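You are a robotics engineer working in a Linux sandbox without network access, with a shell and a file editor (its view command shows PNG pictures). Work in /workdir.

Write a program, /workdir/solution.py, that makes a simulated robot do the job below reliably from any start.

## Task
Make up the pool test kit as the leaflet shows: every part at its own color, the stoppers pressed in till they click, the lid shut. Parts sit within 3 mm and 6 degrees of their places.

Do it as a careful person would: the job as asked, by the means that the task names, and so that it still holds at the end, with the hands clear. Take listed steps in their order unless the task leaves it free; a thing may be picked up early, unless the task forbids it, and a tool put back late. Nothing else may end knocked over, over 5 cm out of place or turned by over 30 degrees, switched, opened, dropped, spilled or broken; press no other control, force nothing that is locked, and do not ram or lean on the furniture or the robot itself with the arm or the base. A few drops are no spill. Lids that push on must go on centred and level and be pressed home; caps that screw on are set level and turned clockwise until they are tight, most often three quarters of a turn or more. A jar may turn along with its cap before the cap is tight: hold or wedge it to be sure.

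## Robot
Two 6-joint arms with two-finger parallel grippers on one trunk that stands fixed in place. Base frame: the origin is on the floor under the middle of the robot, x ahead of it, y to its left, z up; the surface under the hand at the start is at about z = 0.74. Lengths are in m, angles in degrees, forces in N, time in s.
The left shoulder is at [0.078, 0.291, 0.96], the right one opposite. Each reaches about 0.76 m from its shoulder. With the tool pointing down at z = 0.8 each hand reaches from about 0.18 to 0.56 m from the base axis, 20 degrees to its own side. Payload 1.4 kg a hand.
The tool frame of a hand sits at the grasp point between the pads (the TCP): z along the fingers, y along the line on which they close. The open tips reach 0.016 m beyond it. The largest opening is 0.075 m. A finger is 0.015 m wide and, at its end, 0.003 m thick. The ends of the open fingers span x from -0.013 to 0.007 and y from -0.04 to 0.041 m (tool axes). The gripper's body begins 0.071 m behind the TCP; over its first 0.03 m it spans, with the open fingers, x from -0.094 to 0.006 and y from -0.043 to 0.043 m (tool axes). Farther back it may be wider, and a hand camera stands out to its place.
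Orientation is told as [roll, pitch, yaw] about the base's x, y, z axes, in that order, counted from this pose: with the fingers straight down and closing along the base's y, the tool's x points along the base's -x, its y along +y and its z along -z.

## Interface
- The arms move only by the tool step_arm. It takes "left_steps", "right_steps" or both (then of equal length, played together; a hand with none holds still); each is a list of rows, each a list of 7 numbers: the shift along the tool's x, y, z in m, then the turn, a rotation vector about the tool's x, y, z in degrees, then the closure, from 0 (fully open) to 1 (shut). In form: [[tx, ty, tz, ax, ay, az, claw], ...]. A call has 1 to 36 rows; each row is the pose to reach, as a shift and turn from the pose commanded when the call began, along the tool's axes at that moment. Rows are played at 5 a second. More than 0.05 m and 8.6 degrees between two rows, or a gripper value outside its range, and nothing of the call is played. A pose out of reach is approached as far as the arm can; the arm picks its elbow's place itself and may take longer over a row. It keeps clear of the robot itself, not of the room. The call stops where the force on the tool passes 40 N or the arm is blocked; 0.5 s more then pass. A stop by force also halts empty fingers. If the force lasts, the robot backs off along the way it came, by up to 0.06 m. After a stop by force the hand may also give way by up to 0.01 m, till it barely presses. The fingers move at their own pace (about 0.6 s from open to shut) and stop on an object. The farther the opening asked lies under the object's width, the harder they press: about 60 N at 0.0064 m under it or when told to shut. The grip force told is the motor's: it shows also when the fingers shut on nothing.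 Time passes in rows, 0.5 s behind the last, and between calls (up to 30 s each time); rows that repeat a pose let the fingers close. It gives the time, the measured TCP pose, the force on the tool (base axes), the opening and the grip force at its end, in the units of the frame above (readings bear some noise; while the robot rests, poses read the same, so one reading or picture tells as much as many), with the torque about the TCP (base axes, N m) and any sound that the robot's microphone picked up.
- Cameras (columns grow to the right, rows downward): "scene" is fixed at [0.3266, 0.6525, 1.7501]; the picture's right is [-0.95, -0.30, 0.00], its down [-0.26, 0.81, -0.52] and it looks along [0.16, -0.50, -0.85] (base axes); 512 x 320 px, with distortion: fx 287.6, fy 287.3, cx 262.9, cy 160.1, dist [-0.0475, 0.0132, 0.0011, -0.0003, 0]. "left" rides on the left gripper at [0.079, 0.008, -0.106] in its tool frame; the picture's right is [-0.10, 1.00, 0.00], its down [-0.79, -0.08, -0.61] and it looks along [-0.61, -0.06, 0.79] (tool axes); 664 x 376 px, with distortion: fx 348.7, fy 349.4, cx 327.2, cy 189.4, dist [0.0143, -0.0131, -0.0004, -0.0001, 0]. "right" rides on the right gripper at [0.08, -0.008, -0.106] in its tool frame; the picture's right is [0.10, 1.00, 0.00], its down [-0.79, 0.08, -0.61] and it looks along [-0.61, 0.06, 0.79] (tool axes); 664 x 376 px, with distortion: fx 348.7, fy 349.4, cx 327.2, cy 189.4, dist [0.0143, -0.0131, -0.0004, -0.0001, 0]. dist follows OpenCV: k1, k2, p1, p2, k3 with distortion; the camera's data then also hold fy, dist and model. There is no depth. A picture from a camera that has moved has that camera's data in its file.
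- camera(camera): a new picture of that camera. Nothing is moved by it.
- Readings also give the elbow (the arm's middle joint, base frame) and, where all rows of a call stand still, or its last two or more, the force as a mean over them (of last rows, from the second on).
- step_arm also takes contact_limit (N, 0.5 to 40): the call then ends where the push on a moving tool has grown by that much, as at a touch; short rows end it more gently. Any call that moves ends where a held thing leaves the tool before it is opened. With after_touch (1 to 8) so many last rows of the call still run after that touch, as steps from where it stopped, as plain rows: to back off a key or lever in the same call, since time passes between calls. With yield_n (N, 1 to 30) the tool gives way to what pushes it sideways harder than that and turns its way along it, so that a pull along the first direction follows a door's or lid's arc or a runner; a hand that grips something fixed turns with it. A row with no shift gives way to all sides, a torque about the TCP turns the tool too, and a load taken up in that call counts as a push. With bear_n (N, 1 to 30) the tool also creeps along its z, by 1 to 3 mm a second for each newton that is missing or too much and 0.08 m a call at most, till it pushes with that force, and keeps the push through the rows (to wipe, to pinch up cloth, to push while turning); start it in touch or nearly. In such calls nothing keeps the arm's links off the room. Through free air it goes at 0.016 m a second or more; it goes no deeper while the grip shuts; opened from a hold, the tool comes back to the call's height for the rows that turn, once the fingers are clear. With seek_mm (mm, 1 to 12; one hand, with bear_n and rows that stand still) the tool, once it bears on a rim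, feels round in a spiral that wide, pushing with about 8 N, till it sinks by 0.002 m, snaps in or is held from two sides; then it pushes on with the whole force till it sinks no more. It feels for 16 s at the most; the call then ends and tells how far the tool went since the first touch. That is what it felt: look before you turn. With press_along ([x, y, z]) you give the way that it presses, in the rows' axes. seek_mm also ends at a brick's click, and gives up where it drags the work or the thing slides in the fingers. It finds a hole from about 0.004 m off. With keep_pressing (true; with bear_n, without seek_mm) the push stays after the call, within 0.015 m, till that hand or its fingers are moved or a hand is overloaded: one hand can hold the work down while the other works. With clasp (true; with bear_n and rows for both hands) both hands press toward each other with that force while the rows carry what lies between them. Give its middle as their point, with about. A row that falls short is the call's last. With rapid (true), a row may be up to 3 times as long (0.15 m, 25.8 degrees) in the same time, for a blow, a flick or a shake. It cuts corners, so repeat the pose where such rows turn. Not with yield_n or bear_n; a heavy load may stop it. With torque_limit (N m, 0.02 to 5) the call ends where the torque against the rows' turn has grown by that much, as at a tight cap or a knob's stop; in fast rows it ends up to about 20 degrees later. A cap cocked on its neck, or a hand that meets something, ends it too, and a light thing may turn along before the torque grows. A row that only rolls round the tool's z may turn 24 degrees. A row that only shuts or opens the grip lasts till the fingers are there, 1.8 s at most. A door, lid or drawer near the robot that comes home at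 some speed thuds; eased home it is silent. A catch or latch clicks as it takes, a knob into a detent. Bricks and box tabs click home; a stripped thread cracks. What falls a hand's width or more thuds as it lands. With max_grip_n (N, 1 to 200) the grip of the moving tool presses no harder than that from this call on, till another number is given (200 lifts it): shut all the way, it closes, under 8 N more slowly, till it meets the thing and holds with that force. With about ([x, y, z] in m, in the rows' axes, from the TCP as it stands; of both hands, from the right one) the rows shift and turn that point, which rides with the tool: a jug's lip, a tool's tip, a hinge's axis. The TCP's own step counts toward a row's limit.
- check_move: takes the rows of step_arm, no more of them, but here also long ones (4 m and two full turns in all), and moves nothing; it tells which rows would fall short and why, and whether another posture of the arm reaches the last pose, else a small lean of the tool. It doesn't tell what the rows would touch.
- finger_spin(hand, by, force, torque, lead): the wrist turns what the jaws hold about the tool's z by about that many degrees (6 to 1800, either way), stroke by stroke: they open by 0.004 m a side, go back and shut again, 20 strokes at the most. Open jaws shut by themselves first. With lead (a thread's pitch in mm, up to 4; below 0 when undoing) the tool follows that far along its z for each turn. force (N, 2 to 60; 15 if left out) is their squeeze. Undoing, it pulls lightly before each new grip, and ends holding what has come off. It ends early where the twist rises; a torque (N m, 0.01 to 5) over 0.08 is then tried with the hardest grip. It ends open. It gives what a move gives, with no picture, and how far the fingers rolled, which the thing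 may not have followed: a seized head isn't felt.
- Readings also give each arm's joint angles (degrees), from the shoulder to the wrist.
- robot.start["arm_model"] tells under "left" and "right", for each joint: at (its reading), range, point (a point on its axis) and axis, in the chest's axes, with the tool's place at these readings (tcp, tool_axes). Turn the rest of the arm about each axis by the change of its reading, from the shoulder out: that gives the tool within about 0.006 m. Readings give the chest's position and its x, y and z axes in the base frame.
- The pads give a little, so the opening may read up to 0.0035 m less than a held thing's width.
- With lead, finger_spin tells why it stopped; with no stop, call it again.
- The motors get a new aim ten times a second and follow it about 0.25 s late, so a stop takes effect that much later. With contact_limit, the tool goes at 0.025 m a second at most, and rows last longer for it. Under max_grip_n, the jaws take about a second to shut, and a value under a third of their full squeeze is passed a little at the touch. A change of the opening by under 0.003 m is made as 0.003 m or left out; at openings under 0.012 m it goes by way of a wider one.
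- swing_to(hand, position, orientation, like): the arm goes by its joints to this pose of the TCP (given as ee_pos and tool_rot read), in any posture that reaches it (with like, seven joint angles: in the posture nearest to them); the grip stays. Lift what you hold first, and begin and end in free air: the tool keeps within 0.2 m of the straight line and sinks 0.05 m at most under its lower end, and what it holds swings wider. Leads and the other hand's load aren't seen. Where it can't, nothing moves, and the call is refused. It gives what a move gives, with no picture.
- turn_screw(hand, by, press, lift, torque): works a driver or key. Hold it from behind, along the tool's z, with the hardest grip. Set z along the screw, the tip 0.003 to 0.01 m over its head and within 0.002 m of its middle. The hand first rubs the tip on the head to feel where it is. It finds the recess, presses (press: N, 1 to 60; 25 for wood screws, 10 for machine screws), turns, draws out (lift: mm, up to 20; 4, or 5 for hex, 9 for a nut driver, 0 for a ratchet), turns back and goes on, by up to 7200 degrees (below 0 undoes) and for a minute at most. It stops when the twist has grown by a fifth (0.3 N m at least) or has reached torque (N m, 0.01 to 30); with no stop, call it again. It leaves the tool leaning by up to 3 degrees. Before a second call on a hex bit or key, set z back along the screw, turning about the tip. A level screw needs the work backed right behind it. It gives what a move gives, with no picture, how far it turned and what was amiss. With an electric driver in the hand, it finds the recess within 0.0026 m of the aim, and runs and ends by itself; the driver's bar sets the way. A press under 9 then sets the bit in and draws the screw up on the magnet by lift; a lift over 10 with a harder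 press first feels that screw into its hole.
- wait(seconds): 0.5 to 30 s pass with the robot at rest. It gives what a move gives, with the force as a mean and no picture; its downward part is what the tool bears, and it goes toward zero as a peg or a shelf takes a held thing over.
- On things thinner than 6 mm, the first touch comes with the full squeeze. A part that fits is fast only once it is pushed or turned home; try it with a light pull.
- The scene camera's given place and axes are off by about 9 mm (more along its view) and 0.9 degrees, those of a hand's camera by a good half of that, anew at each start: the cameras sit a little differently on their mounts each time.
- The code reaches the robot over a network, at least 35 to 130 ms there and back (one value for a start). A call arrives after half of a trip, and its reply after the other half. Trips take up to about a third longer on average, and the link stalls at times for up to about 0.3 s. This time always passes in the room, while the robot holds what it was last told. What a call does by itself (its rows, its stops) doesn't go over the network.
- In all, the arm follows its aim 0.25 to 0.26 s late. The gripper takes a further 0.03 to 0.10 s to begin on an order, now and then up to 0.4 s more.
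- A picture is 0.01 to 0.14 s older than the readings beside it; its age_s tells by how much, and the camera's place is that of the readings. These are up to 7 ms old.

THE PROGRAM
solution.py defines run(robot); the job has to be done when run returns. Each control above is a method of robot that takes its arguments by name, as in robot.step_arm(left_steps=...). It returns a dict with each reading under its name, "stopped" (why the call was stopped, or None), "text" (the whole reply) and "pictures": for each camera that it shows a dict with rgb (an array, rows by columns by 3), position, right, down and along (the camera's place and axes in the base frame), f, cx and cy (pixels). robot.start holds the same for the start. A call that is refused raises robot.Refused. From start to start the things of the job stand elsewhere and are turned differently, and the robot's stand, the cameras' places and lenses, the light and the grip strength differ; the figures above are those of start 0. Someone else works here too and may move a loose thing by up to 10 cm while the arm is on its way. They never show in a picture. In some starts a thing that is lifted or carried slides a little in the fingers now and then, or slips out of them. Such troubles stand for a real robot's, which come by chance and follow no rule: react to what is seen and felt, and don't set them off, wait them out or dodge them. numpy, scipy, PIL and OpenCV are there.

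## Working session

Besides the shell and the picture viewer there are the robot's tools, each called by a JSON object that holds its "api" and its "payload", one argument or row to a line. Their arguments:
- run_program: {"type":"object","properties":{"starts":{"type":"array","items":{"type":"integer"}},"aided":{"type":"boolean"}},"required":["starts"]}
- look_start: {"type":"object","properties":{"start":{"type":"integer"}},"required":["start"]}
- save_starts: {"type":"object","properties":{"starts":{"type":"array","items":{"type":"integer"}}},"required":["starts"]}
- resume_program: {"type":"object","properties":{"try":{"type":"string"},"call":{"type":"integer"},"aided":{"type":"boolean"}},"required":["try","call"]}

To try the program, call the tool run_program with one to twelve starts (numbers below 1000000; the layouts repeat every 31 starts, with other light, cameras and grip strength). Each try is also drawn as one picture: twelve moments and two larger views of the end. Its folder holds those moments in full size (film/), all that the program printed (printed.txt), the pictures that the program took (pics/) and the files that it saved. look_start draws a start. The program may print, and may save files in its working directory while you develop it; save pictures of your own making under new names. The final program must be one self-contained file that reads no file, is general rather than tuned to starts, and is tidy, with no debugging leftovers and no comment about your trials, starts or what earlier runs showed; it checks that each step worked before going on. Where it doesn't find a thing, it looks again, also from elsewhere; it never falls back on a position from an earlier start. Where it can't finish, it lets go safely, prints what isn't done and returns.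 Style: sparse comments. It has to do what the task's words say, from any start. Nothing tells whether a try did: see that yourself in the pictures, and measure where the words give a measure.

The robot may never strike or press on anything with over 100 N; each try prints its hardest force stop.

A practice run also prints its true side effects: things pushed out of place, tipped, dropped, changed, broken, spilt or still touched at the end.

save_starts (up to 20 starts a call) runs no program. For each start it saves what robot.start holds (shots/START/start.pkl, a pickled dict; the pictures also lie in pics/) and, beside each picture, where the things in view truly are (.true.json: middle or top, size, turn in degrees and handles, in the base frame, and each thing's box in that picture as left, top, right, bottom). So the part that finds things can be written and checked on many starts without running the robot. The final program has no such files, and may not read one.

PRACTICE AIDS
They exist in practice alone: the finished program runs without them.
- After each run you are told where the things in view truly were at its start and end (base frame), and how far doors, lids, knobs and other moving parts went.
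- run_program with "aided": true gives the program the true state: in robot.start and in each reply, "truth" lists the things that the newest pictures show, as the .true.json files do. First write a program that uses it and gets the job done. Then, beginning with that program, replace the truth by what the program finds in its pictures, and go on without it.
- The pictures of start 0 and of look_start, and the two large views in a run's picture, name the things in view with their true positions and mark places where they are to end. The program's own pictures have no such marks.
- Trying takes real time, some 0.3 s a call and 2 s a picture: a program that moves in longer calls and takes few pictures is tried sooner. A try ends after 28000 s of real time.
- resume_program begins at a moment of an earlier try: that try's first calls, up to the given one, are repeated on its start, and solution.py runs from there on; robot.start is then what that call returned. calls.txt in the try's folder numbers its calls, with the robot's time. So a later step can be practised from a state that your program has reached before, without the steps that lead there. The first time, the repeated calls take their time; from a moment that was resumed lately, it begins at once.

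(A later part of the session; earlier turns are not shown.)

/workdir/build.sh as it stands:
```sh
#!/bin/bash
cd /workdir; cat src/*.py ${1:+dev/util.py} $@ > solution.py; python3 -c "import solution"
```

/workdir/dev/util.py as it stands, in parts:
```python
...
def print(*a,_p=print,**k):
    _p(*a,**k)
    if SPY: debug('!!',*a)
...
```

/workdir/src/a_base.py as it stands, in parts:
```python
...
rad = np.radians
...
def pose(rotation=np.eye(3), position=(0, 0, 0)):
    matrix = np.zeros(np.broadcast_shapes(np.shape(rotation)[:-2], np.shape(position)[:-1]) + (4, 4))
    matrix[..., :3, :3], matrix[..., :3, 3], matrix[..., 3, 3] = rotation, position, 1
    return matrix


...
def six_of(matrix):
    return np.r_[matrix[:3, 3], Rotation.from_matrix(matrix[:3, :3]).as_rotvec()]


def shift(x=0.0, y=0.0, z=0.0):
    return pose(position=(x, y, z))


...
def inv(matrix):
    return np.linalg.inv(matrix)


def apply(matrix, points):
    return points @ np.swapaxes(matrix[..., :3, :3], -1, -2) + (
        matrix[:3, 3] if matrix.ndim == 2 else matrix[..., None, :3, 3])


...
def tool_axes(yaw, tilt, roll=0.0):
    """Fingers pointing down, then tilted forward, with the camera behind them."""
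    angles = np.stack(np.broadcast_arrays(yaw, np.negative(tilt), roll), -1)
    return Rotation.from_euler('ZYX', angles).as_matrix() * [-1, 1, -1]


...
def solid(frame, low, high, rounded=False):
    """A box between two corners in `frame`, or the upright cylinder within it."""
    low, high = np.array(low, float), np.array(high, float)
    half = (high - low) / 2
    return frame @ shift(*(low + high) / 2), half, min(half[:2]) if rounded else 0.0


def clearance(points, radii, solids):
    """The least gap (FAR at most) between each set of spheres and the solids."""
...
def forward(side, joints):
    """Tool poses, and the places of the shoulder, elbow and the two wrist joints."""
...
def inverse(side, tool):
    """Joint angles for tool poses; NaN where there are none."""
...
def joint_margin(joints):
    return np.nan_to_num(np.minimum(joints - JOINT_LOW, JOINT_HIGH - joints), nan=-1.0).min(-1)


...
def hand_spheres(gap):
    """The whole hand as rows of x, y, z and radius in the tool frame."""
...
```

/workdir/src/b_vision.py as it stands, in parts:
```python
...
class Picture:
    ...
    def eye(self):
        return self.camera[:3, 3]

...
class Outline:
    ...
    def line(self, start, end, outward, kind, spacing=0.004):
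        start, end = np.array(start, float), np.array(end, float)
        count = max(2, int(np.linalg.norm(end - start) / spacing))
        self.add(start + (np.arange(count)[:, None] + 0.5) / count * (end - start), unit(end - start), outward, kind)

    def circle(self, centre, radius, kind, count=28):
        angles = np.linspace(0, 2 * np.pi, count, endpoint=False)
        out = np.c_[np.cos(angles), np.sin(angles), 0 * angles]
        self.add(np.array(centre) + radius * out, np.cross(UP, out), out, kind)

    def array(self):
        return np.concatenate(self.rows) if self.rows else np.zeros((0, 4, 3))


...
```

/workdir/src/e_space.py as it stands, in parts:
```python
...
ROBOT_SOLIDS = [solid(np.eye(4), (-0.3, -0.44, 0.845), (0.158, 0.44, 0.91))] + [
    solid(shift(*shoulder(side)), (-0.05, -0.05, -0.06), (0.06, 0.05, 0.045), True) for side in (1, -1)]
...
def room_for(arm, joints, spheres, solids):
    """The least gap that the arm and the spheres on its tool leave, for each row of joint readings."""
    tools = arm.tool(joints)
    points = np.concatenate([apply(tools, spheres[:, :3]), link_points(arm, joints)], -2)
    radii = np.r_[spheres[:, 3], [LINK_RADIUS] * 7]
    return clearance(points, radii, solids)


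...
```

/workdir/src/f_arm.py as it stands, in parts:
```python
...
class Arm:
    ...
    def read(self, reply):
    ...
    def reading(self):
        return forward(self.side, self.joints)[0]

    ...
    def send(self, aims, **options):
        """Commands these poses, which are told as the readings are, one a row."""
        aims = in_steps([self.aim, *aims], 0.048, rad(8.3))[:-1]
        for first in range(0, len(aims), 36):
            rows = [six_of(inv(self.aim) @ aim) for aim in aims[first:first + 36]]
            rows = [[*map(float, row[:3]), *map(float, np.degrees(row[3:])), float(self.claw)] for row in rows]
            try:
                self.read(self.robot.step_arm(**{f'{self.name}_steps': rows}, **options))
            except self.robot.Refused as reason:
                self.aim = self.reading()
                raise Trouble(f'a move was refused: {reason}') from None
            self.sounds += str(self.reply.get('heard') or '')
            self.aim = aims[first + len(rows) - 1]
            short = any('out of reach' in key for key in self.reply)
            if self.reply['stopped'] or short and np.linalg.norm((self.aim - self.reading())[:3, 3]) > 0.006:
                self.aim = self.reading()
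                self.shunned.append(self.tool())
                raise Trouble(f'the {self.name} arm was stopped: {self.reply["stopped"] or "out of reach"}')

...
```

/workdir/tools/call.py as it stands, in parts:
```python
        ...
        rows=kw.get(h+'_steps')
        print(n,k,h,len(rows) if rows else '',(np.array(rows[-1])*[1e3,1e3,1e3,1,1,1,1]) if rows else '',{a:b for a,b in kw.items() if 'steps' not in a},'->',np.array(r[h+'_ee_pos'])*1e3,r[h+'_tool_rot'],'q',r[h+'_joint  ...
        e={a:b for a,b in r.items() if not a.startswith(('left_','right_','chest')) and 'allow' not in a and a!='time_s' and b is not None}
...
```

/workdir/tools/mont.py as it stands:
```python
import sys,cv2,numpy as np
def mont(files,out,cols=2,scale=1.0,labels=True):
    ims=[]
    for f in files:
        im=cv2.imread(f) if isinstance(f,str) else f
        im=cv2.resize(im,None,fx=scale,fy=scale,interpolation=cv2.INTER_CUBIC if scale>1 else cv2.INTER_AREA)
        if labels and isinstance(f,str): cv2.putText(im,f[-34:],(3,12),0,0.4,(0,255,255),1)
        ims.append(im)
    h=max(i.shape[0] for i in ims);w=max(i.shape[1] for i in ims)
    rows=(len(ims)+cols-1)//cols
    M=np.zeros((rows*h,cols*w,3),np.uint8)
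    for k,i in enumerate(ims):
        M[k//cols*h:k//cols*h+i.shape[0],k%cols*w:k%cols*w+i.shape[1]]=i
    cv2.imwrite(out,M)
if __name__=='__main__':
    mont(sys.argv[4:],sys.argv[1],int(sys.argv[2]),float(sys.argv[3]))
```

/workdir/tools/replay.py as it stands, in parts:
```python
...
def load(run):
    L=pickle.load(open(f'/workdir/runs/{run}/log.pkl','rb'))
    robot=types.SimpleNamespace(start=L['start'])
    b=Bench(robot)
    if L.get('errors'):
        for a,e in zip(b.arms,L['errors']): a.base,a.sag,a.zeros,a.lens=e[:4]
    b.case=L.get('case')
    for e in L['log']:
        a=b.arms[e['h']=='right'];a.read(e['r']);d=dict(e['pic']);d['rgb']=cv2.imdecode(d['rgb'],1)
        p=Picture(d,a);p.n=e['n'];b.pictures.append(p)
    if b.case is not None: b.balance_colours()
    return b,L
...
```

```bash
cd /workdir; cat > tools/oor.py <<'E'
from replay import *
import glob,re
S.debug=lambda*a:None
for run in sys.argv[1:]:
    L=pickle.load(open(f'/workdir/runs/{run}/log.pkl','rb'))
    for n,k,kw,r in L['moves']:
        for key,v in r.items():
            if 'out of reach' in key:
                h=key.split()[0];side=1 if h=='left' else -1
                a=Arm(types.SimpleNamespace(start=L['start']),h);a.read(r);T=a.reading()
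                sp=hand_spheres(round(a.gap,3));g=[clearance(apply(T,s[None,:3])[None],s[3],ROBOT_SOLIDS)[0] for s in sp];k=np.argmin(g)
                pl=forward(side,a.joints)[1]
                print(run,n,h,v[v.index('(')+1:][:150],'| tcp',T[:3,3]*1e3//1,'rot',r[h+'_tool_rot'],'q',np.degrees(a.joints).round(),'gap %.0f'%(g[k]*1e3),sp[k]*1e3//1,'bend',pl[2]*1e3//1,'wrist',pl[3]*1e3//1)
E
cd tools; python3 oor.py 027_start3 027_start6 027_start8 027_start9 026_start1 026_start2 023_start5 | cut -c1-330
```

```text
027_start3 290 left row 2: the arm would meet the robot's body; short by 0.004 m and 0.0 degrees) | tcp [185. -79. 871.] rot [-0.2, 5.1, -35.3] q [-67.  44. -21.  71.  -3. -32.] gap 6 [ -6. -34. -44.  10.] bend [ 236. -117. 1107.] wrist [ 234. -113. 1033.]
027_start3 312 left row 4: the arm would meet the robot's body; short by 0.005 m and 0.0 degrees) | tcp [186. -82. 865.] rot [-0.5, 4.7, -35.2] q [-67.  45. -20.  69.  -3. -32.] gap 6 [ -6. -34. -44.  10.] bend [ 236. -119. 1101.] wrist [ 234. -114. 1027.]
027_start3 313 left row 1: the arm would meet the robot's body; short by 0.008 m and 0.0 degrees) | tcp [186. -82. 865.] rot [-0.5, 4.8, -35.2] q [-67.  45. -21.  70.  -3. -32.] gap 6 [ -6. -34. -44.  10.] bend [ 236. -119. 1101.] wrist [ 234. -114. 1027.]
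027_start3 333 left row 3: the arm would meet the robot's body; short by 0.011 m and 1.0 degrees) | tcp [185. -79. 864.] rot [-0.3, 5.0, -35.5] q [-67.  44. -20.  69.  -3. -32.] gap 5 [ -6. -33. -44.  10.] bend [ 235. -117. 1100.] wrist [ 233. -113. 1026.]
027_start3 679 left row 3: the arm would meet the robot's body; short by 0.009 m and 0.0 degrees) | tcp [ 202. -134.  842.] rot [3.5, -4.0, -85.1] q [-74.  53. -31.  64.   3.  11.] gap -9 [ -5. -38. -73.  13.] bend [ 193. -161. 1084.] wrist [ 194. -167. 1010.]
027_start3 701 left row 5: the arm would meet the robot's body; short by 0.011 m and 0.0 degrees) | tcp [ 205. -118.  833.] rot [4.5, -17.9, -95.0] q [-72.  36.   1.  35.  -3.  22.] gap -10 [-82. -37. -55.  12.] bend [ 186.  -86. 1074.] wrist [ 193. -108. 1004.]
027_start3 722 right row 7: the arm would meet the robot's body; short by 0.009 m and 0.0 degrees) | tcp [ 212. -135.  791.] rot [3.3, -12.6, 83.2] q [ 46.   7.  54.  21.  10. -37.] gap 8 [ -5.  37. -73.  13.] bend [ 215. -138. 1036.] wrist [ 222. -130.  963.]
027_start3 745 left row 3: the arm would meet the robot's body; short by 0.006 m and 0.0 degrees) | tcp [ 203. -131.  840.] rot [3.6, -4.0, -85.0] q [-74.  52. -29.  62.   3.  11.] gap -9 [ -5. -38. -73.  13.] bend [ 193. -158. 1082.] wrist [ 195. -164. 1008.]
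027_start3 767 left row 3: the arm would meet the robot's body; short by 0.005 m and 0.0 degrees) | tcp [ 203. -134.  836.] rot [3.6, -4.0, -84.7] q [-74.  53. -30.  63.   3.  11.] gap -8 [ -5. -38. -73.  13.] bend [ 194. -161. 1079.] wrist [ 196. -167. 1005.]
027_start3 789 left row 3: the arm would meet the robot's body; short by 0.006 m and 0.0 degrees) | tcp [ 203. -131.  839.] rot [3.4, -3.9, -84.9] q [-74.  52. -29.  63.   3.  11.] gap -9 [ -5. -38. -73.  13.] bend [ 194. -159. 1081.] wrist [ 196. -164. 1007.]
027_start8 247 right row 1: the arm would meet the other arm; short by 0.009 m and 1.0 degrees) | tcp [ 536. -139.  872.] rot [-3.9, -64.8, -35.6] q [ 33.  40.   2.  17. -60.  53.] gap 30 [-6. 13. 15.  1.] bend [ 403.  -75. 1045.] wrist [436. -54. 982.]
026_start1 622 right row 3: the arm would meet the robot's body; short by 0.006 m and 0.0 degrees) | tcp [325. -74. 819.] rot [-9.0, -58.2, 12.3] q [ 57.  15.  57. -26. -45.  32.] gap 27 [  86.    0. -114.   20.] bend [ 178. -116.  997.] wrist [206. -74. 943.]
026_start2 724 left row 3: the arm would meet the robot's body; short by 0.009 m and 0.0 degrees) | tcp [325.  70. 817.] rot [-0.1, -58.3, 1.1] q [-58.  16.  56. -22.  47. -41.] gap 28 [  86.    0. -114.   20.] bend [181. 108. 998.] wrist [206.  68. 942.]
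023_start5 539 right row 3: the arm would meet the robot's body; short by 0.006 m and 0.0 degrees) | tcp [325. -28. 810.] rot [2.4, -56.8, -1.5] q [ 61.  22.  47. -17. -46.  44.] gap 30 [-6. 34. 15.  1.] bend [188. -72. 996.] wrist [210. -32. 938.]
```

```bash
cd /workdir; cat > dev/x8.py <<'E'
def run(robot):
    a=Arm(robot,'right');rng=np.random.default_rng(0);out=[];t=time.time()
    here=a.reading()
    while len(out)<700:
        claw=rng.choice([0,.4,.7,1.]);R=tool_axes(rng.uniform(-2.8,2.8),rng.uniform(-.6,1.1),0.)
        y,z=rng.uniform(-.55,.15),rng.uniform(.75,.9)
        xs=np.arange(.45,.05,-.005);T=pose(R,np.c_[xs,0*xs+y,0*xs+z]);q=inverse(-1,T);ok=joint_margin(q)>rad(1)
        g=room_for(a,np.nan_to_num(q),hand_spheres(round((1-claw)*.075,3)),ROBOT_SOLIDS)
        hit=np.flatnonzero(ok&(g<0))
        if not len(hit) or hit[0]<10 or hit[0]+4>=len(xs) or not ok[hit[0]-10:hit[0]+5].all(): continue
        A,B=T[hit[0]-10],T[hit[0]+4]
        mid=[forward(-1,k)[0] for k in np.linspace(a.joints,inverse(-1,shift(z=.12)@A),4)[1:]]
        if not np.isfinite(mid).all(): mid=[]
        rows=[six_of(inv(here)@P) for P in (*mid,A,B)]
        rows=[[*map(float,r[:3]),*map(float,np.degrees(r[3:])),float(claw)] for r in rows]
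        try: r=robot.check_move(right_steps=rows)
        except robot.Refused as e: r={'text':'REF '+str(e)}
        out.append((A,B,claw,len(rows),{k:v for k,v in r.items() if k!='pictures'}))
        if len(out)<4: print(out[-1][3:])
    pickle.dump(out,open('probe.pkl','wb'));print(time.time()-t)
E
./build.sh dev/x8.py
```

```text
(no output)
```

{"api": "run_program", "payload": {
  "starts": [0],
  "aided": true
}}

```text
start 0: the program ran to its end; ended at 42 s after 700 calls; force stops 0; side effects: none; picture: runs/028_start0/film.png
truly, at the start (base frame, m): green reagent bottle middle [0.336, 0.347, 0.782], turned 141.0 degrees; red reagent bottle middle [0.437, 0.454, 0.782], turned -66.0 degrees; purple reagent bottle middle [0.326, 0.143, 0.782], turned 30.0 degrees; yellow reagent bottle middle [0.492, 0.375, 0.782], turned 167.0 degrees; black reagent bottle middle [0.593, 0.447, 0.782], turned -20.0 degrees; blue reagent bottle middle [0.448, 0.316, 0.782], turned 129.0 degrees; pink reagent bottle middle [0.429, 0.523, 0.782], turned 13.0 degrees; orange reagent bottle middle [0.607, 0.551, 0.782], turned -2.0 degrees; large brown reagent bottle middle [0.438, -0.341, 0.788], turned 107.0 degrees; large white reagent bottle middle [0.675, -0.304, 0.788], turned -121.0 degrees; twin comparator block middle [0.691, -0.116, 0.78], turned -106.0 degrees; red color slide middle [0.505, -0.119, 0.79], turned -114.0 degrees; yellow color slide middle [0.526, -0.074, 0.79], turned -114.0 degrees; sample tube middle [0.343, -0.269, 0.778], turned 119.0 degrees; stirrer middle [0.486, -0.166, 0.792], turned -114.0 degrees; red stopper middle [0.389, -0.051, 0.751], turned 92.0 degrees
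truly, at the end (base frame, m): green reagent bottle middle [0.336, 0.347, 0.782], turned 141.0 degrees; red reagent bottle middle [0.437, 0.454, 0.782], turned -66.0 degrees; purple reagent bottle middle [0.326, 0.143, 0.782], turned 30.0 degrees; yellow reagent bottle middle [0.492, 0.375, 0.782], turned 167.0 degrees; black reagent bottle middle [0.593, 0.447, 0.782], turned -20.0 degrees; blue reagent bottle middle [0.448, 0.316, 0.782], turned 129.0 degrees; pink reagent bottle middle [0.429, 0.523, 0.782], turned 13.0 degrees; orange reagent bottle middle [0.607, 0.551, 0.782], turned -2.0 degrees; large brown reagent bottle middle [0.438, -0.341, 0.788], turned 107.0 degrees; large white reagent bottle middle [0.675, -0.304, 0.788], turned -121.0 degrees; twin comparator block middle [0.691, -0.116, 0.78], turned -106.0 degrees; red color slide middle [0.505, -0.119, 0.79], turned -114.0 degrees; yellow color slide middle [0.526, -0.074, 0.79], turned -114.0 degrees; sample tube middle [0.343, -0.269, 0.778], turned 119.0 degrees; stirrer middle [0.486, -0.166, 0.792], turned -114.0 degrees; red stopper middle [0.389, -0.051, 0.751], turned 92.0 degrees
ed by [-22.0, 20.0, 0.0] degrees about the base axes)", 'truth': [{'name': 'green reagent bottle', 'centre': [0.336, 0.347, 0.782], 'size': [0.026, 0.026, 0.085], 'yaw': 141.0, 'tilt': 0, 'foot_top_z': [0.74, 0.825]}, {'name': 'red reagent bottle', 'centre': [0.437, 0.454, 0.782], 'size': [0.026, 0.026, 0.085], 'yaw': -66.0, 'tilt': 0, 'foot_top_z': [0.74, 0.825]}, {'name': 'purple reagent bottle', 'centre': [0.326, 0.143, 0.782], 'size': [0.026, 0.026, 0.085], 'yaw': 30.0, 'tilt': 0, 'foot_top_z': [0.74, 0.825]}, {'name': 'yellow reagent bottle', 'centre': [0.492, 0.375, 0.782], 'size': [0.026, 0.026, 0.085], 'yaw':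 167.0, 'tilt': 0, 'foot_top_z': [0.74, 0.825]}, {'name': 'black reagent bottle', 'centre': [0.593, 0.447, 0.782], 'size': [0.026, 0.026, 0.085], 'yaw': -20.0, 'tilt': 0, 'foot_top_z': [0.74, 0.825]}, {'name': 'blue reagent bottle', 'centre': [0.448, 0.316, 0.782], 'size': [0.026, 0.026, 0.085], 'yaw': 129.0, 'tilt': 0, 'foot_top_z': [0.74, 0.825]}, {'name': 'pink reagent bottle', 'centre': [0.429, 0.523, 0.782], 'size': [0.026, 0.026, 0.085], 'yaw': 13.0, 'tilt': 0, 'foot_top_z': [0.74, 0.825]}, {'name': 'orange reagent bottle', 'centre': [0.607, 0.551, 0.782], 'size': [0.026, 0.026, 0.085], 'yaw': -2.0, 'tilt': 0, 'foot_top_z': [0.74, 0.825]}, {'name': 'large brown reagent bottle', 'centre': [0.438, -0.341, 0.788], 'size': [0.036, 0.036, 0.096], 'yaw': 107.0, 'tilt': 0, 'foot_top_z': [0.74, 0.836]}, {'name': 'large white reagent bottle', 'centre': [0.675, -0.304, 0.788], 'size': [0.036, 0.036, 0.096], 'yaw': -121.0, 'tilt': 0, 'foot_top_z': [0.74, 0.836]}, {'name': 'twin comparator block', 'centre': [0.691, -0.116, 0.78], 'size': [0.112, 0.028, 0.08], 'yaw': -106.0, 'tilt': 0, 'foot_top_z': [0.74, 0.82]}, {'name': 'red color slide', 'centre': [0.505, -0.119, 0.79], 'size': [0.022, 0.004, 0.088], 'yaw': -114.0, 'tilt': 3, 'foot_top_z': [0.746, 0.834]}, {'name': 'yellow color slide', 'centre': [0.526, -0.074, 0.79], 'size': [0.022, 0.004, 0.088], 'yaw': -114.0, 'tilt': 3, 'foot_top_z': [0.746, 0.834]}, {'name': 'sample tube', 'centre': [0.343, -0.269, 0.778], 'size': [0.025, 0.025, 0.076], 'yaw': 119.0, 'tilt': 0, 'foot_top_z': [0.74, 0.816]}, {'name': 'stirrer', 'centre': [0.486, -0.166, 0.792], 'size': [0.014, 0.014, 0.092], 'yaw': -114.0, 'tilt': 0, 'foot_top_z': [0.746, 0.838]}, {'name': 'red stopper', 'centre': [0.389, -0.051, 0.751], 'size': [0.024, 0.024, 0.022],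 'yaw': 92.0, 'tilt': 0, 'foot_top_z': [0.74, 0.762]}]})
146.06586337089539
```

```bash
cd /workdir/tools; cat > pr.py <<'E'
from replay import *
import re,collections
P=pickle.load(open('../runs/028_start0/probe.pkl','rb'))
for A,B,claw,n,r in P[:9]: print(n,claw,{k:str(v)[:420] for k,v in r.items() if k not in('truth','text','stopped')})
print(P[0][4]['text'][:700])
E
python3 pr.py | cut -c1-700
```

```text
5 0.7 {'right hand would fall short': "row 5 (row 5: the arm would meet the robot's body; short by 0.014 m and 0.0 degrees; no clear posture reaches the last pose from here; it does with the tool turned by [-18.0, 20.0, 13.0] degrees about the base axes)"}
5 0.0 {'right hand would fall short': 'row 2, 3, 5 (row 2: joint 4 at its end (1 is at the shoulder); short by 0.006 m and 3.0 degrees; no clear posture reaches the last pose from here)'}
5 0.4 {'right hand would fall short': "row 5 (row 5: the arm would meet the robot's body; short by 0.016 m and 0.0 degrees; no clear posture reaches the last pose from here; it does with the tool turned by [-22.0, 20.0, 0.0] degrees about the base axes)"}
5 1.0 {'right hand would fall short': "row 5 (row 5: the arm would meet the robot's body; short by 0.008 m and 0.0 degrees; no clear posture reaches the last pose from here; it does with the tool turned by [-4.0, 13.0, 5.0] degrees about the base axes)"}
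5 0.4 {'every row is in reach': ''}
5 0.4 {'right hand would fall short': "row 5 (row 5: the arm would meet the robot's body; short by 0.047 m and 0.0 degrees; no clear posture reaches the last pose from here; it does with the tool turned by [10.0, 10.0, -5.0] degrees about the base axes)"}
5 1.0 {'right hand would fall short': 'row 3, 4, 5 (row 3: the arm would meet the other arm; short by 0.14 m and 20.0 degrees; no clear posture reaches the last pose from here)'}
5 0.4 {'right hand would fall short': "row 5 (row 5: the arm would meet the robot's body; short by 0.041 m and 0.0 degrees; no clear posture reaches the last pose from here; it does with the tool turned by [5.0, 30.0, -2.0] degrees about the base axes)"}
5 0.7 {'right hand would fall short': "row 5 (row 5: the arm would meet the robot's body; short by 0.028 m and 0.0 degrees; no clear posture reaches the last pose from here; it does with the tool turned by [-6.0, 12.0, -8.0] degrees about the base axes)"}
right hand would fall short: row 5 (row 5: the arm would meet the robot's body; short by 0.014 m and 0.0 degrees; no clear posture reaches the last pose from here; it does with the tool turned by [-18.0, 20.0, 13.0] degrees about the base axes)
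```

```bash
cd /workdir/tools; cat > pr.py <<'E'
from replay import *
import re,collections
P=pickle.load(open('../runs/028_start0/probe.pkl','rb'));D=[];free=[]
for A,B,claw,n,r in P:
    t=r['text'];m=re.search(r"short: row (\d+) \(row \d+: the arm would meet the robot's body; short by ([\d.]+) m and ([\d.]+) deg",t)
    if m and int(m[1])==n and float(m[3])<1.1 and float(m[2])<.068: D.append((shift(float(m[2]))@B,claw))
    elif 'every row' in t: free.append((B,claw))
    elif re.search(r"short: row %d, %d \(row \d+: the arm would meet the robot's body"%(n-1,n),t): pass
print(len(D),len(free));pickle.dump((D,free),open('../v/probe.pkl','wb'))
box=[solid(np.eye(4),(-.3,-.44,.85),(.15,.44,.905))]
S.FAR=.2
rows=[]
for T,claw in D:
    sp=hand_spheres(round((1-claw)*.075,3));pl=forward(-1,inverse(-1,T))[1]
    pts=np.r_[apply(T,sp[:,:3]),pl[2:]];rr=np.r_[sp[:,3],.035,.035]
    g=clearance(pts[:,None],rr[:,None],box);k=g.argmin()
    name='bend' if k==len(sp) else 'wrist' if k>len(sp) else 'cam' if sp[k,0]>.07 else 'stalk' if sp[k,2]==-.113 else 'body' if sp[k,2]<-.09 else 'rail' if sp[k,2]<-.07 else 'finger'
    rows.append((name,g[k]*1e3,*pts[k]*1e3,claw))
for name in set(r[0] for r in rows):
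    a=np.array([r[1:] for r in rows if r[0]==name]);print(name,len(a),np.percentile(a[:,0],[0,10,50,90,100]))
im=np.full((700,1300,3),255,np.uint8);col=dict(cam=(0,0,255),stalk=(0,160,255),body=(255,0,0),rail=(0,160,0),finger=(0,0,0),wrist=(255,0,255),bend=(255,200,0))
for n,g,x,y,z,c in rows:
    cv2.circle(im,(int(y*.8+500),int(400-g*6)),2,col[n],-1);cv2.circle(im,(int((z-800)*3+720),int(400-g*6)),2,col[n],-1)
cv2.line(im,(0,400),(1300,400),(0,0,0));cv2.line(im,(0,280),(1300,280),(200,200,200));cv2.line(im,(500,0),(500,700),(200,200,200));cv2.line(im,(1020,0),(1020,700),(200,200,200));cv2.imwrite('../v/m.png',im)
E
rm -f ../v/m.png; python3 pr.py | cut -c1-700
```

```text
370 151
bend 1 [43.73 43.73 43.73 43.73 43.73]
cam 109 [-5.37  2.47 13.94 29.83 48.53]
wrist 21 [-0.28  8.62 23.74 42.71 44.14]
rail 140 [-10.41   8.62  22.2   33.6   44.39]
stalk 1 [14.51 14.51 14.51 14.51 14.51]
finger 97 [-6.11  0.44 15.2  30.65 50.33]
body 1 [19.01 19.01 19.01 19.01 19.01]
```

View /workdir/v/m.png

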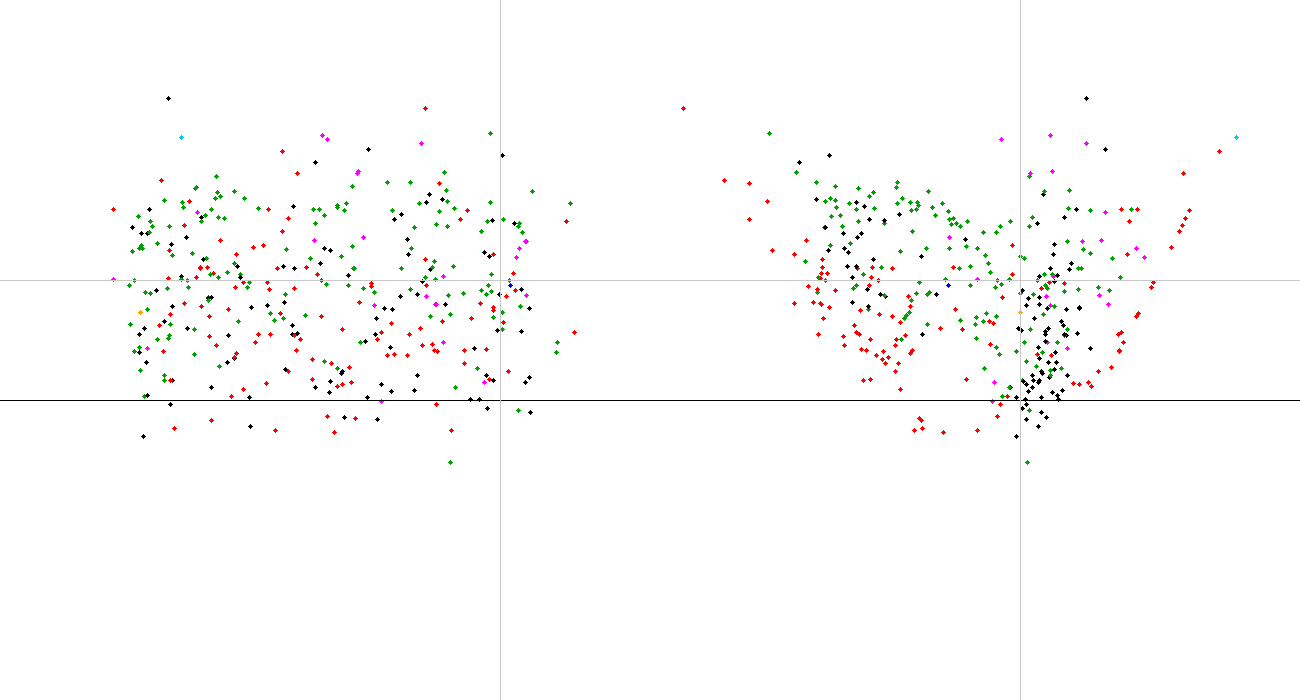

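```bash
cd /workdir/tools; cat > pr2.py <<'E'
from replay import *
D,free=pickle.load(open('../v/probe.pkl','rb'))
T=np.array([d[0] for d in D+free]);claw=np.array([d[1] for d in D+free]);nb=len(D)
pl=forward(-1,inverse(-1,T))[1];ok=np.isfinite(pl).all((1,2))
def gaps(x,K):
    zlo,zhi,yh,rw,rb,cg=x[:6];s=x[6:].reshape(K,4)
    s=np.r_[s,s*[1,-1,1,1]]
    pts=apply(T,s[:,:3]);pts=np.concatenate([pts,pl[:,2:]],1);r=np.r_[s[:,3],rb,rw]
    d=np.stack([pts[...,0]-.15,abs(pts[...,1])-yh,np.maximum(zlo-pts[...,2],pts[...,2]-zhi)],-1)
    return np.linalg.norm(np.maximum(d,0),axis=-1)+np.minimum(d.max(-1),0)-r
def res(x,K):
    g=gaps(x,K).min(1)-x[5]*(1-claw);g[nb:]=np.minimum(g[nb:],0);return np.r_[g[ok]*1e3,(x-x0)*5]
rng=np.random.default_rng(0)
for K in (3,4,5,6):
    best=None
    for t in range(8):
        base=np.array([[.086,0,-.114,.035],[-.044,.03,-.07,.06],[0,.02,-.01,.03],[-.044,0,-.13,.05],[-.005,.04,-.07,.035],[-.08,.04,-.07,.035]])[:K]
        x0=np.r_[.85,.905,.44,.055,.05,0,(base+rng.normal(0,.008,base.shape)).ravel()]
        r=least_squares(res,x0,args=(K,),loss='soft_l1',f_scale=1.5,x_scale=.01,max_nfev=60)
        if best is None or r.cost<best.cost: best=r
    e=best.fun[:nb];print(K,round(best.cost),np.percentile(e,[1,5,25,50,75,95,99]),best.x[:6]*1e3);print((best.x[6:].reshape(K,4)*1e3).round().tolist(),np.bincount(gaps(best.x,K)[:nb].argmin(1)))
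E
python3 pr2.py
```

```text
3 2023 [-10.07  -7.38  -2.38   0.26   3.2   11.41  35.99] [804.15 851.05 422.29  55.92  49.06  -0.72]
[[81.0, -6.0, -122.0, 30.0], [-36.0, -0.0, -77.0, 89.0], [-2.0, 36.0, 3.0, 27.0]] [ 32  61  75  41 103  57   0   1]
4 2017 [-10.88  -7.77  -2.19   0.34   3.11  11.46  36.  ] [803.01 851.43 422.42  54.69  49.69  -0.61]
[[83.0, -9.0, -123.0, 28.0], [-36.0, 0.0, -77.0, 89.0], [-1.0, 36.0, 3.0, 27.0], [-51.0, -13.0, -133.0, 53.0]] [ 33 102  76   0  41  60  57   0   0   1]
5 1380 [-9.26 -5.2  -1.37  0.09  1.66  7.78 36.97] [801.91 850.44 422.54  54.61  50.    -0.08]
[[86.0, -10.0, -123.0, 25.0], [-82.0, 54.0, -62.0, 29.0], [1.0, 38.0, 9.0, 22.0], [-41.0, -9.0, -120.0, 36.0], [-19.0, 21.0, -55.0, 61.0]] [32 38 63  0 77 41 12 47  0 58  0  2]
6 1356 [-9.25 -5.25 -1.39  0.16  1.61  7.02 36.92] [801.9  850.01 423.32  55.04  50.    -0.17]
[[86.0, -10.0, -123.0, 26.0], [-18.0, 21.0, -47.0, 58.0], [1.0, 38.0, 9.0, 22.0], [-42.0, -5.0, -121.0, 35.0], [-15.0, 31.0, -59.0, 51.0], [-82.0, 53.0, -61.0, 29.0]] [32 39 60  0 41 38 41 25 46  0 33 13  0  2]
```

```bash
cd /workdir/tools; cat > pr3.py <<'E'
from replay import *
D,free=pickle.load(open('../v/probe.pkl','rb'))
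T=np.array([d[0] for d in D+free]);claw=np.array([d[1] for d in D+free]);nb=len(D)
pl=forward(-1,inverse(-1,T))[1];ok=np.isfinite(pl).all((1,2))
sp=hand_spheres(.075);grp=np.where(sp[:,0]>.07,3,np.where(sp[:,2]<-.09,2,np.where(sp[:,2]<-.07,1,0)))
pts=np.concatenate([apply(T,sp[:,:3]),pl[:,2:]],1)
def box(lo,hi):
    d=np.maximum(np.array(lo)-pts,pts-np.array(hi));return np.linalg.norm(np.maximum(d,0),axis=-1)+np.minimum(d.max(-1),0)
def gaps(x):
    r=np.r_[sp[:,3]+x[4:8][grp],x[8:10]]
    return np.minimum(box((-1,-x[2],x[0]),(x[3],x[2],x[1])),box((-1,-x[12],x[1]),(x[10],x[12],x[11])))-r
def res(x):
    g=gaps(x).min(1);g[nb:]=np.minimum(g[nb:],0);return np.r_[g[ok]*1e3,(x-x0)*5]
x0=np.r_[.8,.85,.43,.15,.01,.01,.01,.01,.05,.05,.1,.95,.4]
r=least_squares(res,x0,loss='soft_l1',f_scale=1.5,x_scale=.01)
e=r.fun[:nb];print(round(r.cost),np.percentile(e,[1,5,25,50,75,95,99]),r.x*1e3,np.percentile(r.fun[nb:-13],[0,2,10]))
G=gaps(r.x)
for k in np.argsort(-abs(e))[:16]:
    i=G[k].argmin();print(round(e[k]),T[k,:3,3]*1e3//1,'z',T[k,:3,2],'el',sp[i]*1e3//1 if i<len(sp) else i-len(sp),pts[k,i]*1e3//1,'wrist',pl[k,3]*1e3//1,'q',np.degrees(inverse(-1,T[k])).round())
E
python3 pr3.py | cut -c1-220
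```

```text
1233 [-8.23 -4.3  -1.37  0.15  1.66  9.59 19.2 ] [792.89 857.09 437.72 169.62  -2.73  -3.73   8.07  -8.02  50.    39.95 118.25 936.93 394.65] [-19.99 -14.12  -2.33]
30 [ 214. -411.  889.] z [ 0.21 -0.13 -0.97] el [  86.    0. -114.   20.] [ 121. -351.  978.] wrist [ 216. -412. 1061.] q [-36. -19.  50.  44.   1.  -3.]
26 [ 228. -322.  863.] z [ 0.11 -0.06 -0.99] el [  86.    0. -114.   20.] [ 142. -272.  966.] wrist [ 249. -333. 1034.] q [-10. -14.  53.  44.  -2.  20.]
24 [ 231. -392.  866.] z [ 0.2  -0.21 -0.96] el [  86.    0. -114.   20.] [ 151. -309.  950.] wrist [ 227. -387. 1038.] q [-27. -18.  56.  36.  -5.  18.]
21 [ 215. -178.  884.] z [ 0.23  0.17 -0.96] el [  86.    0. -114.   20.] [ 122. -246.  969.] wrist [ 211. -182. 1056.] q [ 38. -19.  52.  41.  -1.   2.]
19 [ 243. -292.  853.] z [ 0.14 -0.03 -0.99] el [  86.    0. -114.   20.] [ 144. -273.  953.] wrist [ 262. -296. 1023.] q [  1. -11.  53.  39.  -2.  12.]
18 [ 190. -257.  894.] z [-0.01  0.1  -1.  ] el [ -6. -49. -44.  10.] [ 144. -272.  937.] wrist [ 199. -316. 1055.] q [ -6. -28.  56.  63.   6.  76.]
17 [ 202. -411.  891.] z [ 0.22 -0.47 -0.86] el [  86.    0. -114.   20.] [ 146. -291.  944.] wrist [ 182. -367. 1056.] q [-29. -38.  62.  40. -18.  32.]
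16 [ 212. -350.  870.] z [ 0.09 -0.09 -0.99] el [  3. -40.   9.   1.] [ 184. -377.  861.] wrist [ 229. -365. 1041.] q [-21. -18.  54.  47.  -3.  22.]
15 [ 250. -229.  874.] z [ 0.3   0.09 -0.95] el [  86.    0. -114.   20.] [ 138. -264.  955.] wrist [ 240. -233. 1045.] q [ 21. -19.  54.  36.  -1.   3.]
12 [ 194. -315.  891.] z [-0.01 -0.04 -1.  ] el [-82. -50. -55.  12.] [ 135. -388.  949.] wrist [ 190. -351. 1059.] q [-21. -29.  56.  62.  -2.  76.]
12 [ 213. -294.  817.] z [-0.1   0.03 -1.  ] el [  86.    0. -114.   20.] [ 142. -275.  939.] wrist [ 272. -309.  978.] q [-2.  3. 53. 39.  1. 12.]
-11 [ 264. -395.  762.] z [ 0.33  0.36 -0.87] el [-64. -51. -73.  13.] [ 166. -428.  795.] wrist [ 184. -483.  885.] q [-56.  27.  56.  15.  28.  75.]
11 [ 185. -348.  897.] z [ 0.21  0.37 -0.91] el [ -6.  48. -44.  10.] [ 137. -336.  939.] wrist [ 170. -374. 1066.] q [-34. -30.  55.  67.  25. -94.]
-11 [ 159. -417.  879.] z [-0.04 -0.12 -0.99] el [ -7.  49. -55.  12.] [ 116. -390.  933.] wrist [ 179. -356. 1039.] q [-25. -30.  61.  58.  -7. -97.]
11 [ 204. -391.  880.] z [ 0.08 -0.1  -0.99] el [  4. -39.  15.   1.] [ 174. -414.  865.] wrist [ 219. -408. 1051.] q [-34. -16.  50.  48.  -2.  15.]
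10 [ 237. -510.  847.] z [ 0.25 -0.74 -0.62] el [  86.    0. -114.   20.] [ 192. -375.  850.] wrist [ 204. -412.  985.] q [-38. -15.  74. -15. -26.  22.]
```

View /workdir/runs/027_start9/film.png

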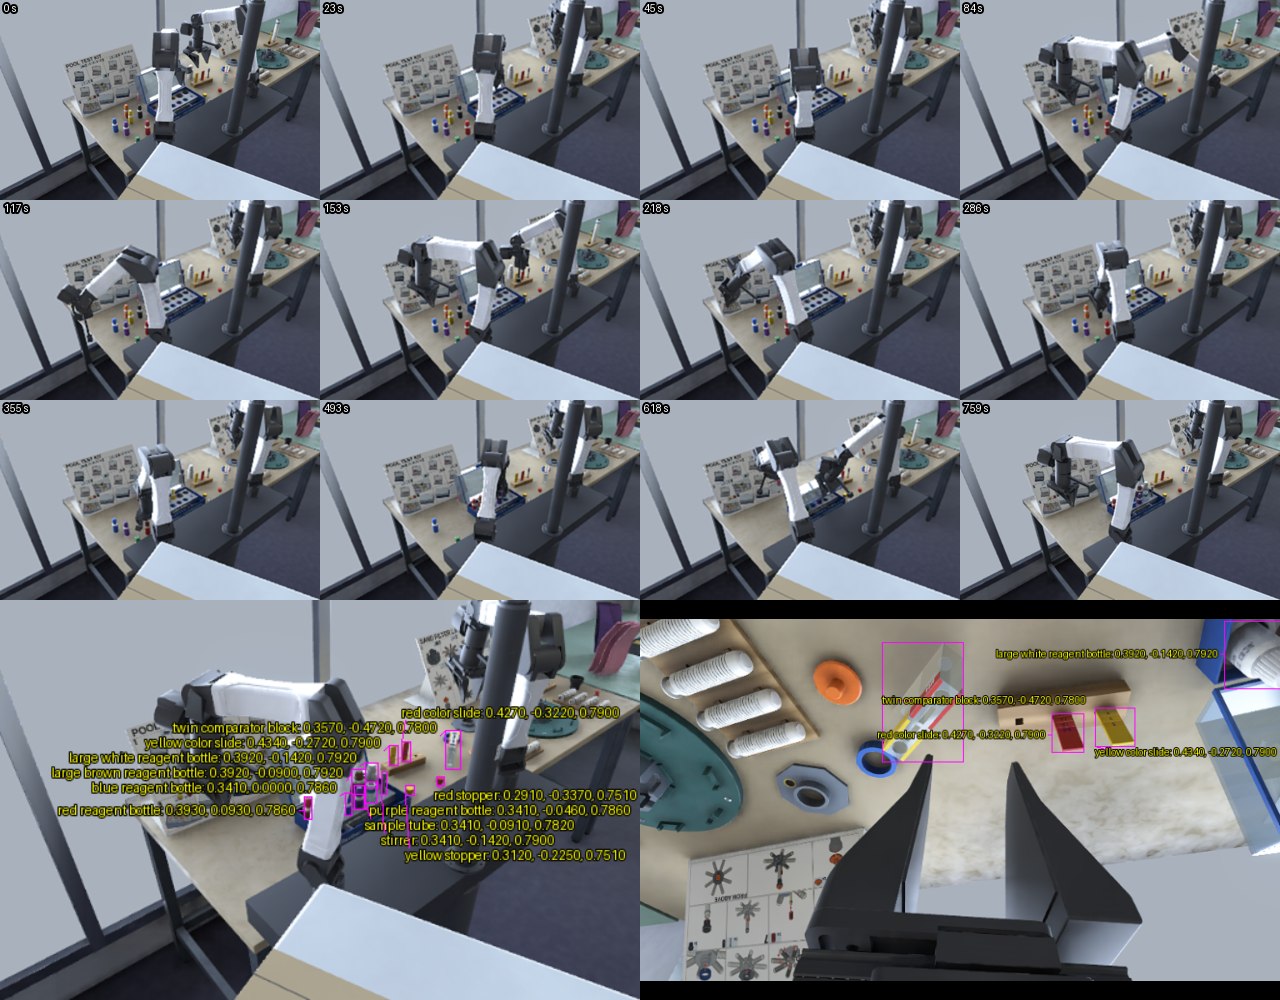

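```bash
cd /workdir && wc -l src/*.py && cat build.sh && cat src/e_space.py
```

```text
   261 src/a_base.py
   181 src/b_vision.py
   136 src/c_case.py
   434 src/d_parts.py
    86 src/e_space.py
   213 src/f_arm.py
   159 src/g_survey.py
   151 src/h_plan.py
   224 src/i_job.py
   185 src/j_sight.py
   397 src/k_job.py
    24 src/l_run.py
  2451 total
#!/bin/bash
cd /workdir; cat src/*.py ${1:+dev/util.py} $@ > solution.py; python3 -c "import solution" 
# ---------------------------------------------------------------- keeping clear of things

THINGS_TOP = 0.105


def table_solid(height=0.0):
    return solid(shift(z=TABLE), (0.1, -2, -0.2), (2, 2, height))


ROBOT_SOLIDS = [solid(np.eye(4), (-0.3, -0.44, 0.845), (0.158, 0.44, 0.91))] + [
    solid(shift(*shoulder(side)), (-0.05, -0.05, -0.06), (0.06, 0.05, 0.045), True) for side in (1, -1)]
LINK_RADIUS = 0.035


def link_points(arm, joints):
    """Points along the forearm and the wrist."""
    places = apply(arm.base, forward(arm.side, arm.true_joints(joints))[1])
    shares = np.array([[0, 1, 0, 0], [0, 0.6, 0.4, 0], [0, 0.4, 0.6, 0], [0, 0.2, 0.8, 0], [0, 0, 1, 0],
                       [0, 0, 0.5, 0.5], [0, 0, 0, 1]])
    return shares @ places


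def arm_solids(arm, joints):
    hand = apply(arm.tool(joints), np.array([[0, 0, -0.01], [-0.044, 0, -0.07], [0.07, 0, -0.11]]))
    return [solid(shift(*point), [-0.05] * 3, [0.05] * 3, True) for point in [*link_points(arm, joints), *hand]]


def room_for(arm, joints, spheres, solids):
    """The least gap that the arm and the spheres on its tool leave, for each row of joint readings."""
    tools = arm.tool(joints)
    points = np.concatenate([apply(tools, spheres[:, :3]), link_points(arm, joints)], -2)
    radii = np.r_[spheres[:, 3], [LINK_RADIUS] * 7]
    return clearance(points, radii, solids)


def travel(start, end):
    return np.linalg.norm((end - start) * [1, 1, 0.8, 0.5, 0.5, 0.3], axis=-1)


def strain(joints):
    """A cost for postures in which the arm is hard to steer."""
    margin = np.degrees(joint_margin(joints))
    stretch = np.nan_to_num(-np.degrees(joints[..., 2]))
    return np.where(margin > 2, np.maximum(0, 8 - margin) / 4 + (np.maximum(0, stretch - 30) / 15) ** 2, np.inf)


def tucked(arm, heading, radius=0.22, height=1.02, tilt=rad(10)):
    place = shoulder(arm.side) + [radius * np.cos(heading), radius * np.sin(heading), height - 0.96]
    return arm.joints_for(pose(tool_axes(heading, tilt), place))


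def home(arm):
    return tucked(arm, rad(25) * arm.side)


def route(arm, goal, groups):
    """Waypoints that take the arm to `goal` with room to spare from each group of solids."""
    def rooms(path):
        return np.array([room_for(arm, path, arm.spheres(), solids) for solids in groups])

    def stopovers(joints):
        tool = arm.tool(joints)
        inward = -np.array([np.cos(joints[0]), np.sin(joints[0]), 0])
        moved = [shift(*(back * inward + rise * UP)) @ tool
                 for back in (0, 0.05, 0.13) for rise in (0, 0.04, 0.1, 0.17) if back or rise]
        others = [*arm.joints_for(np.array(moved)), tucked(arm, joints[0]), tucked(arm, joints[0], 0.26, 1.1)]
        return [joints] + [q for q in others if joint_margin(q) > 0]

    legs = {}

    def is_free(start, end):
        key = start.tobytes() + end.tobytes()
        if key not in legs:
            path = np.linspace(start, end, 3 + int(travel(start, end) / 0.06))
            needed = np.minimum(ends[:, :1] + 0.04 * travel(arm.joints, path), ends[:, 1:] + 0.04 * travel(path, goal))
            legs[key] = np.all(rooms(path) > np.minimum(needed - 0.002, 0.018))
        return legs[key]

    ends = rooms(np.array([arm.joints, goal]))
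    ways = [(arm.joints, a, b, goal) for a in stopovers(arm.joints) for b in stopovers(goal)]
    for way in sorted(ways, key=lambda way: sum(map(travel, way, way[1:]))):
        if is_free(*way[:2]) and is_free(*way[2:]) and is_free(*way[1:3]):
            return [end for start, end in zip(way, way[1:]) if end is not start]
    raise Trouble('no free way for the arm')
```

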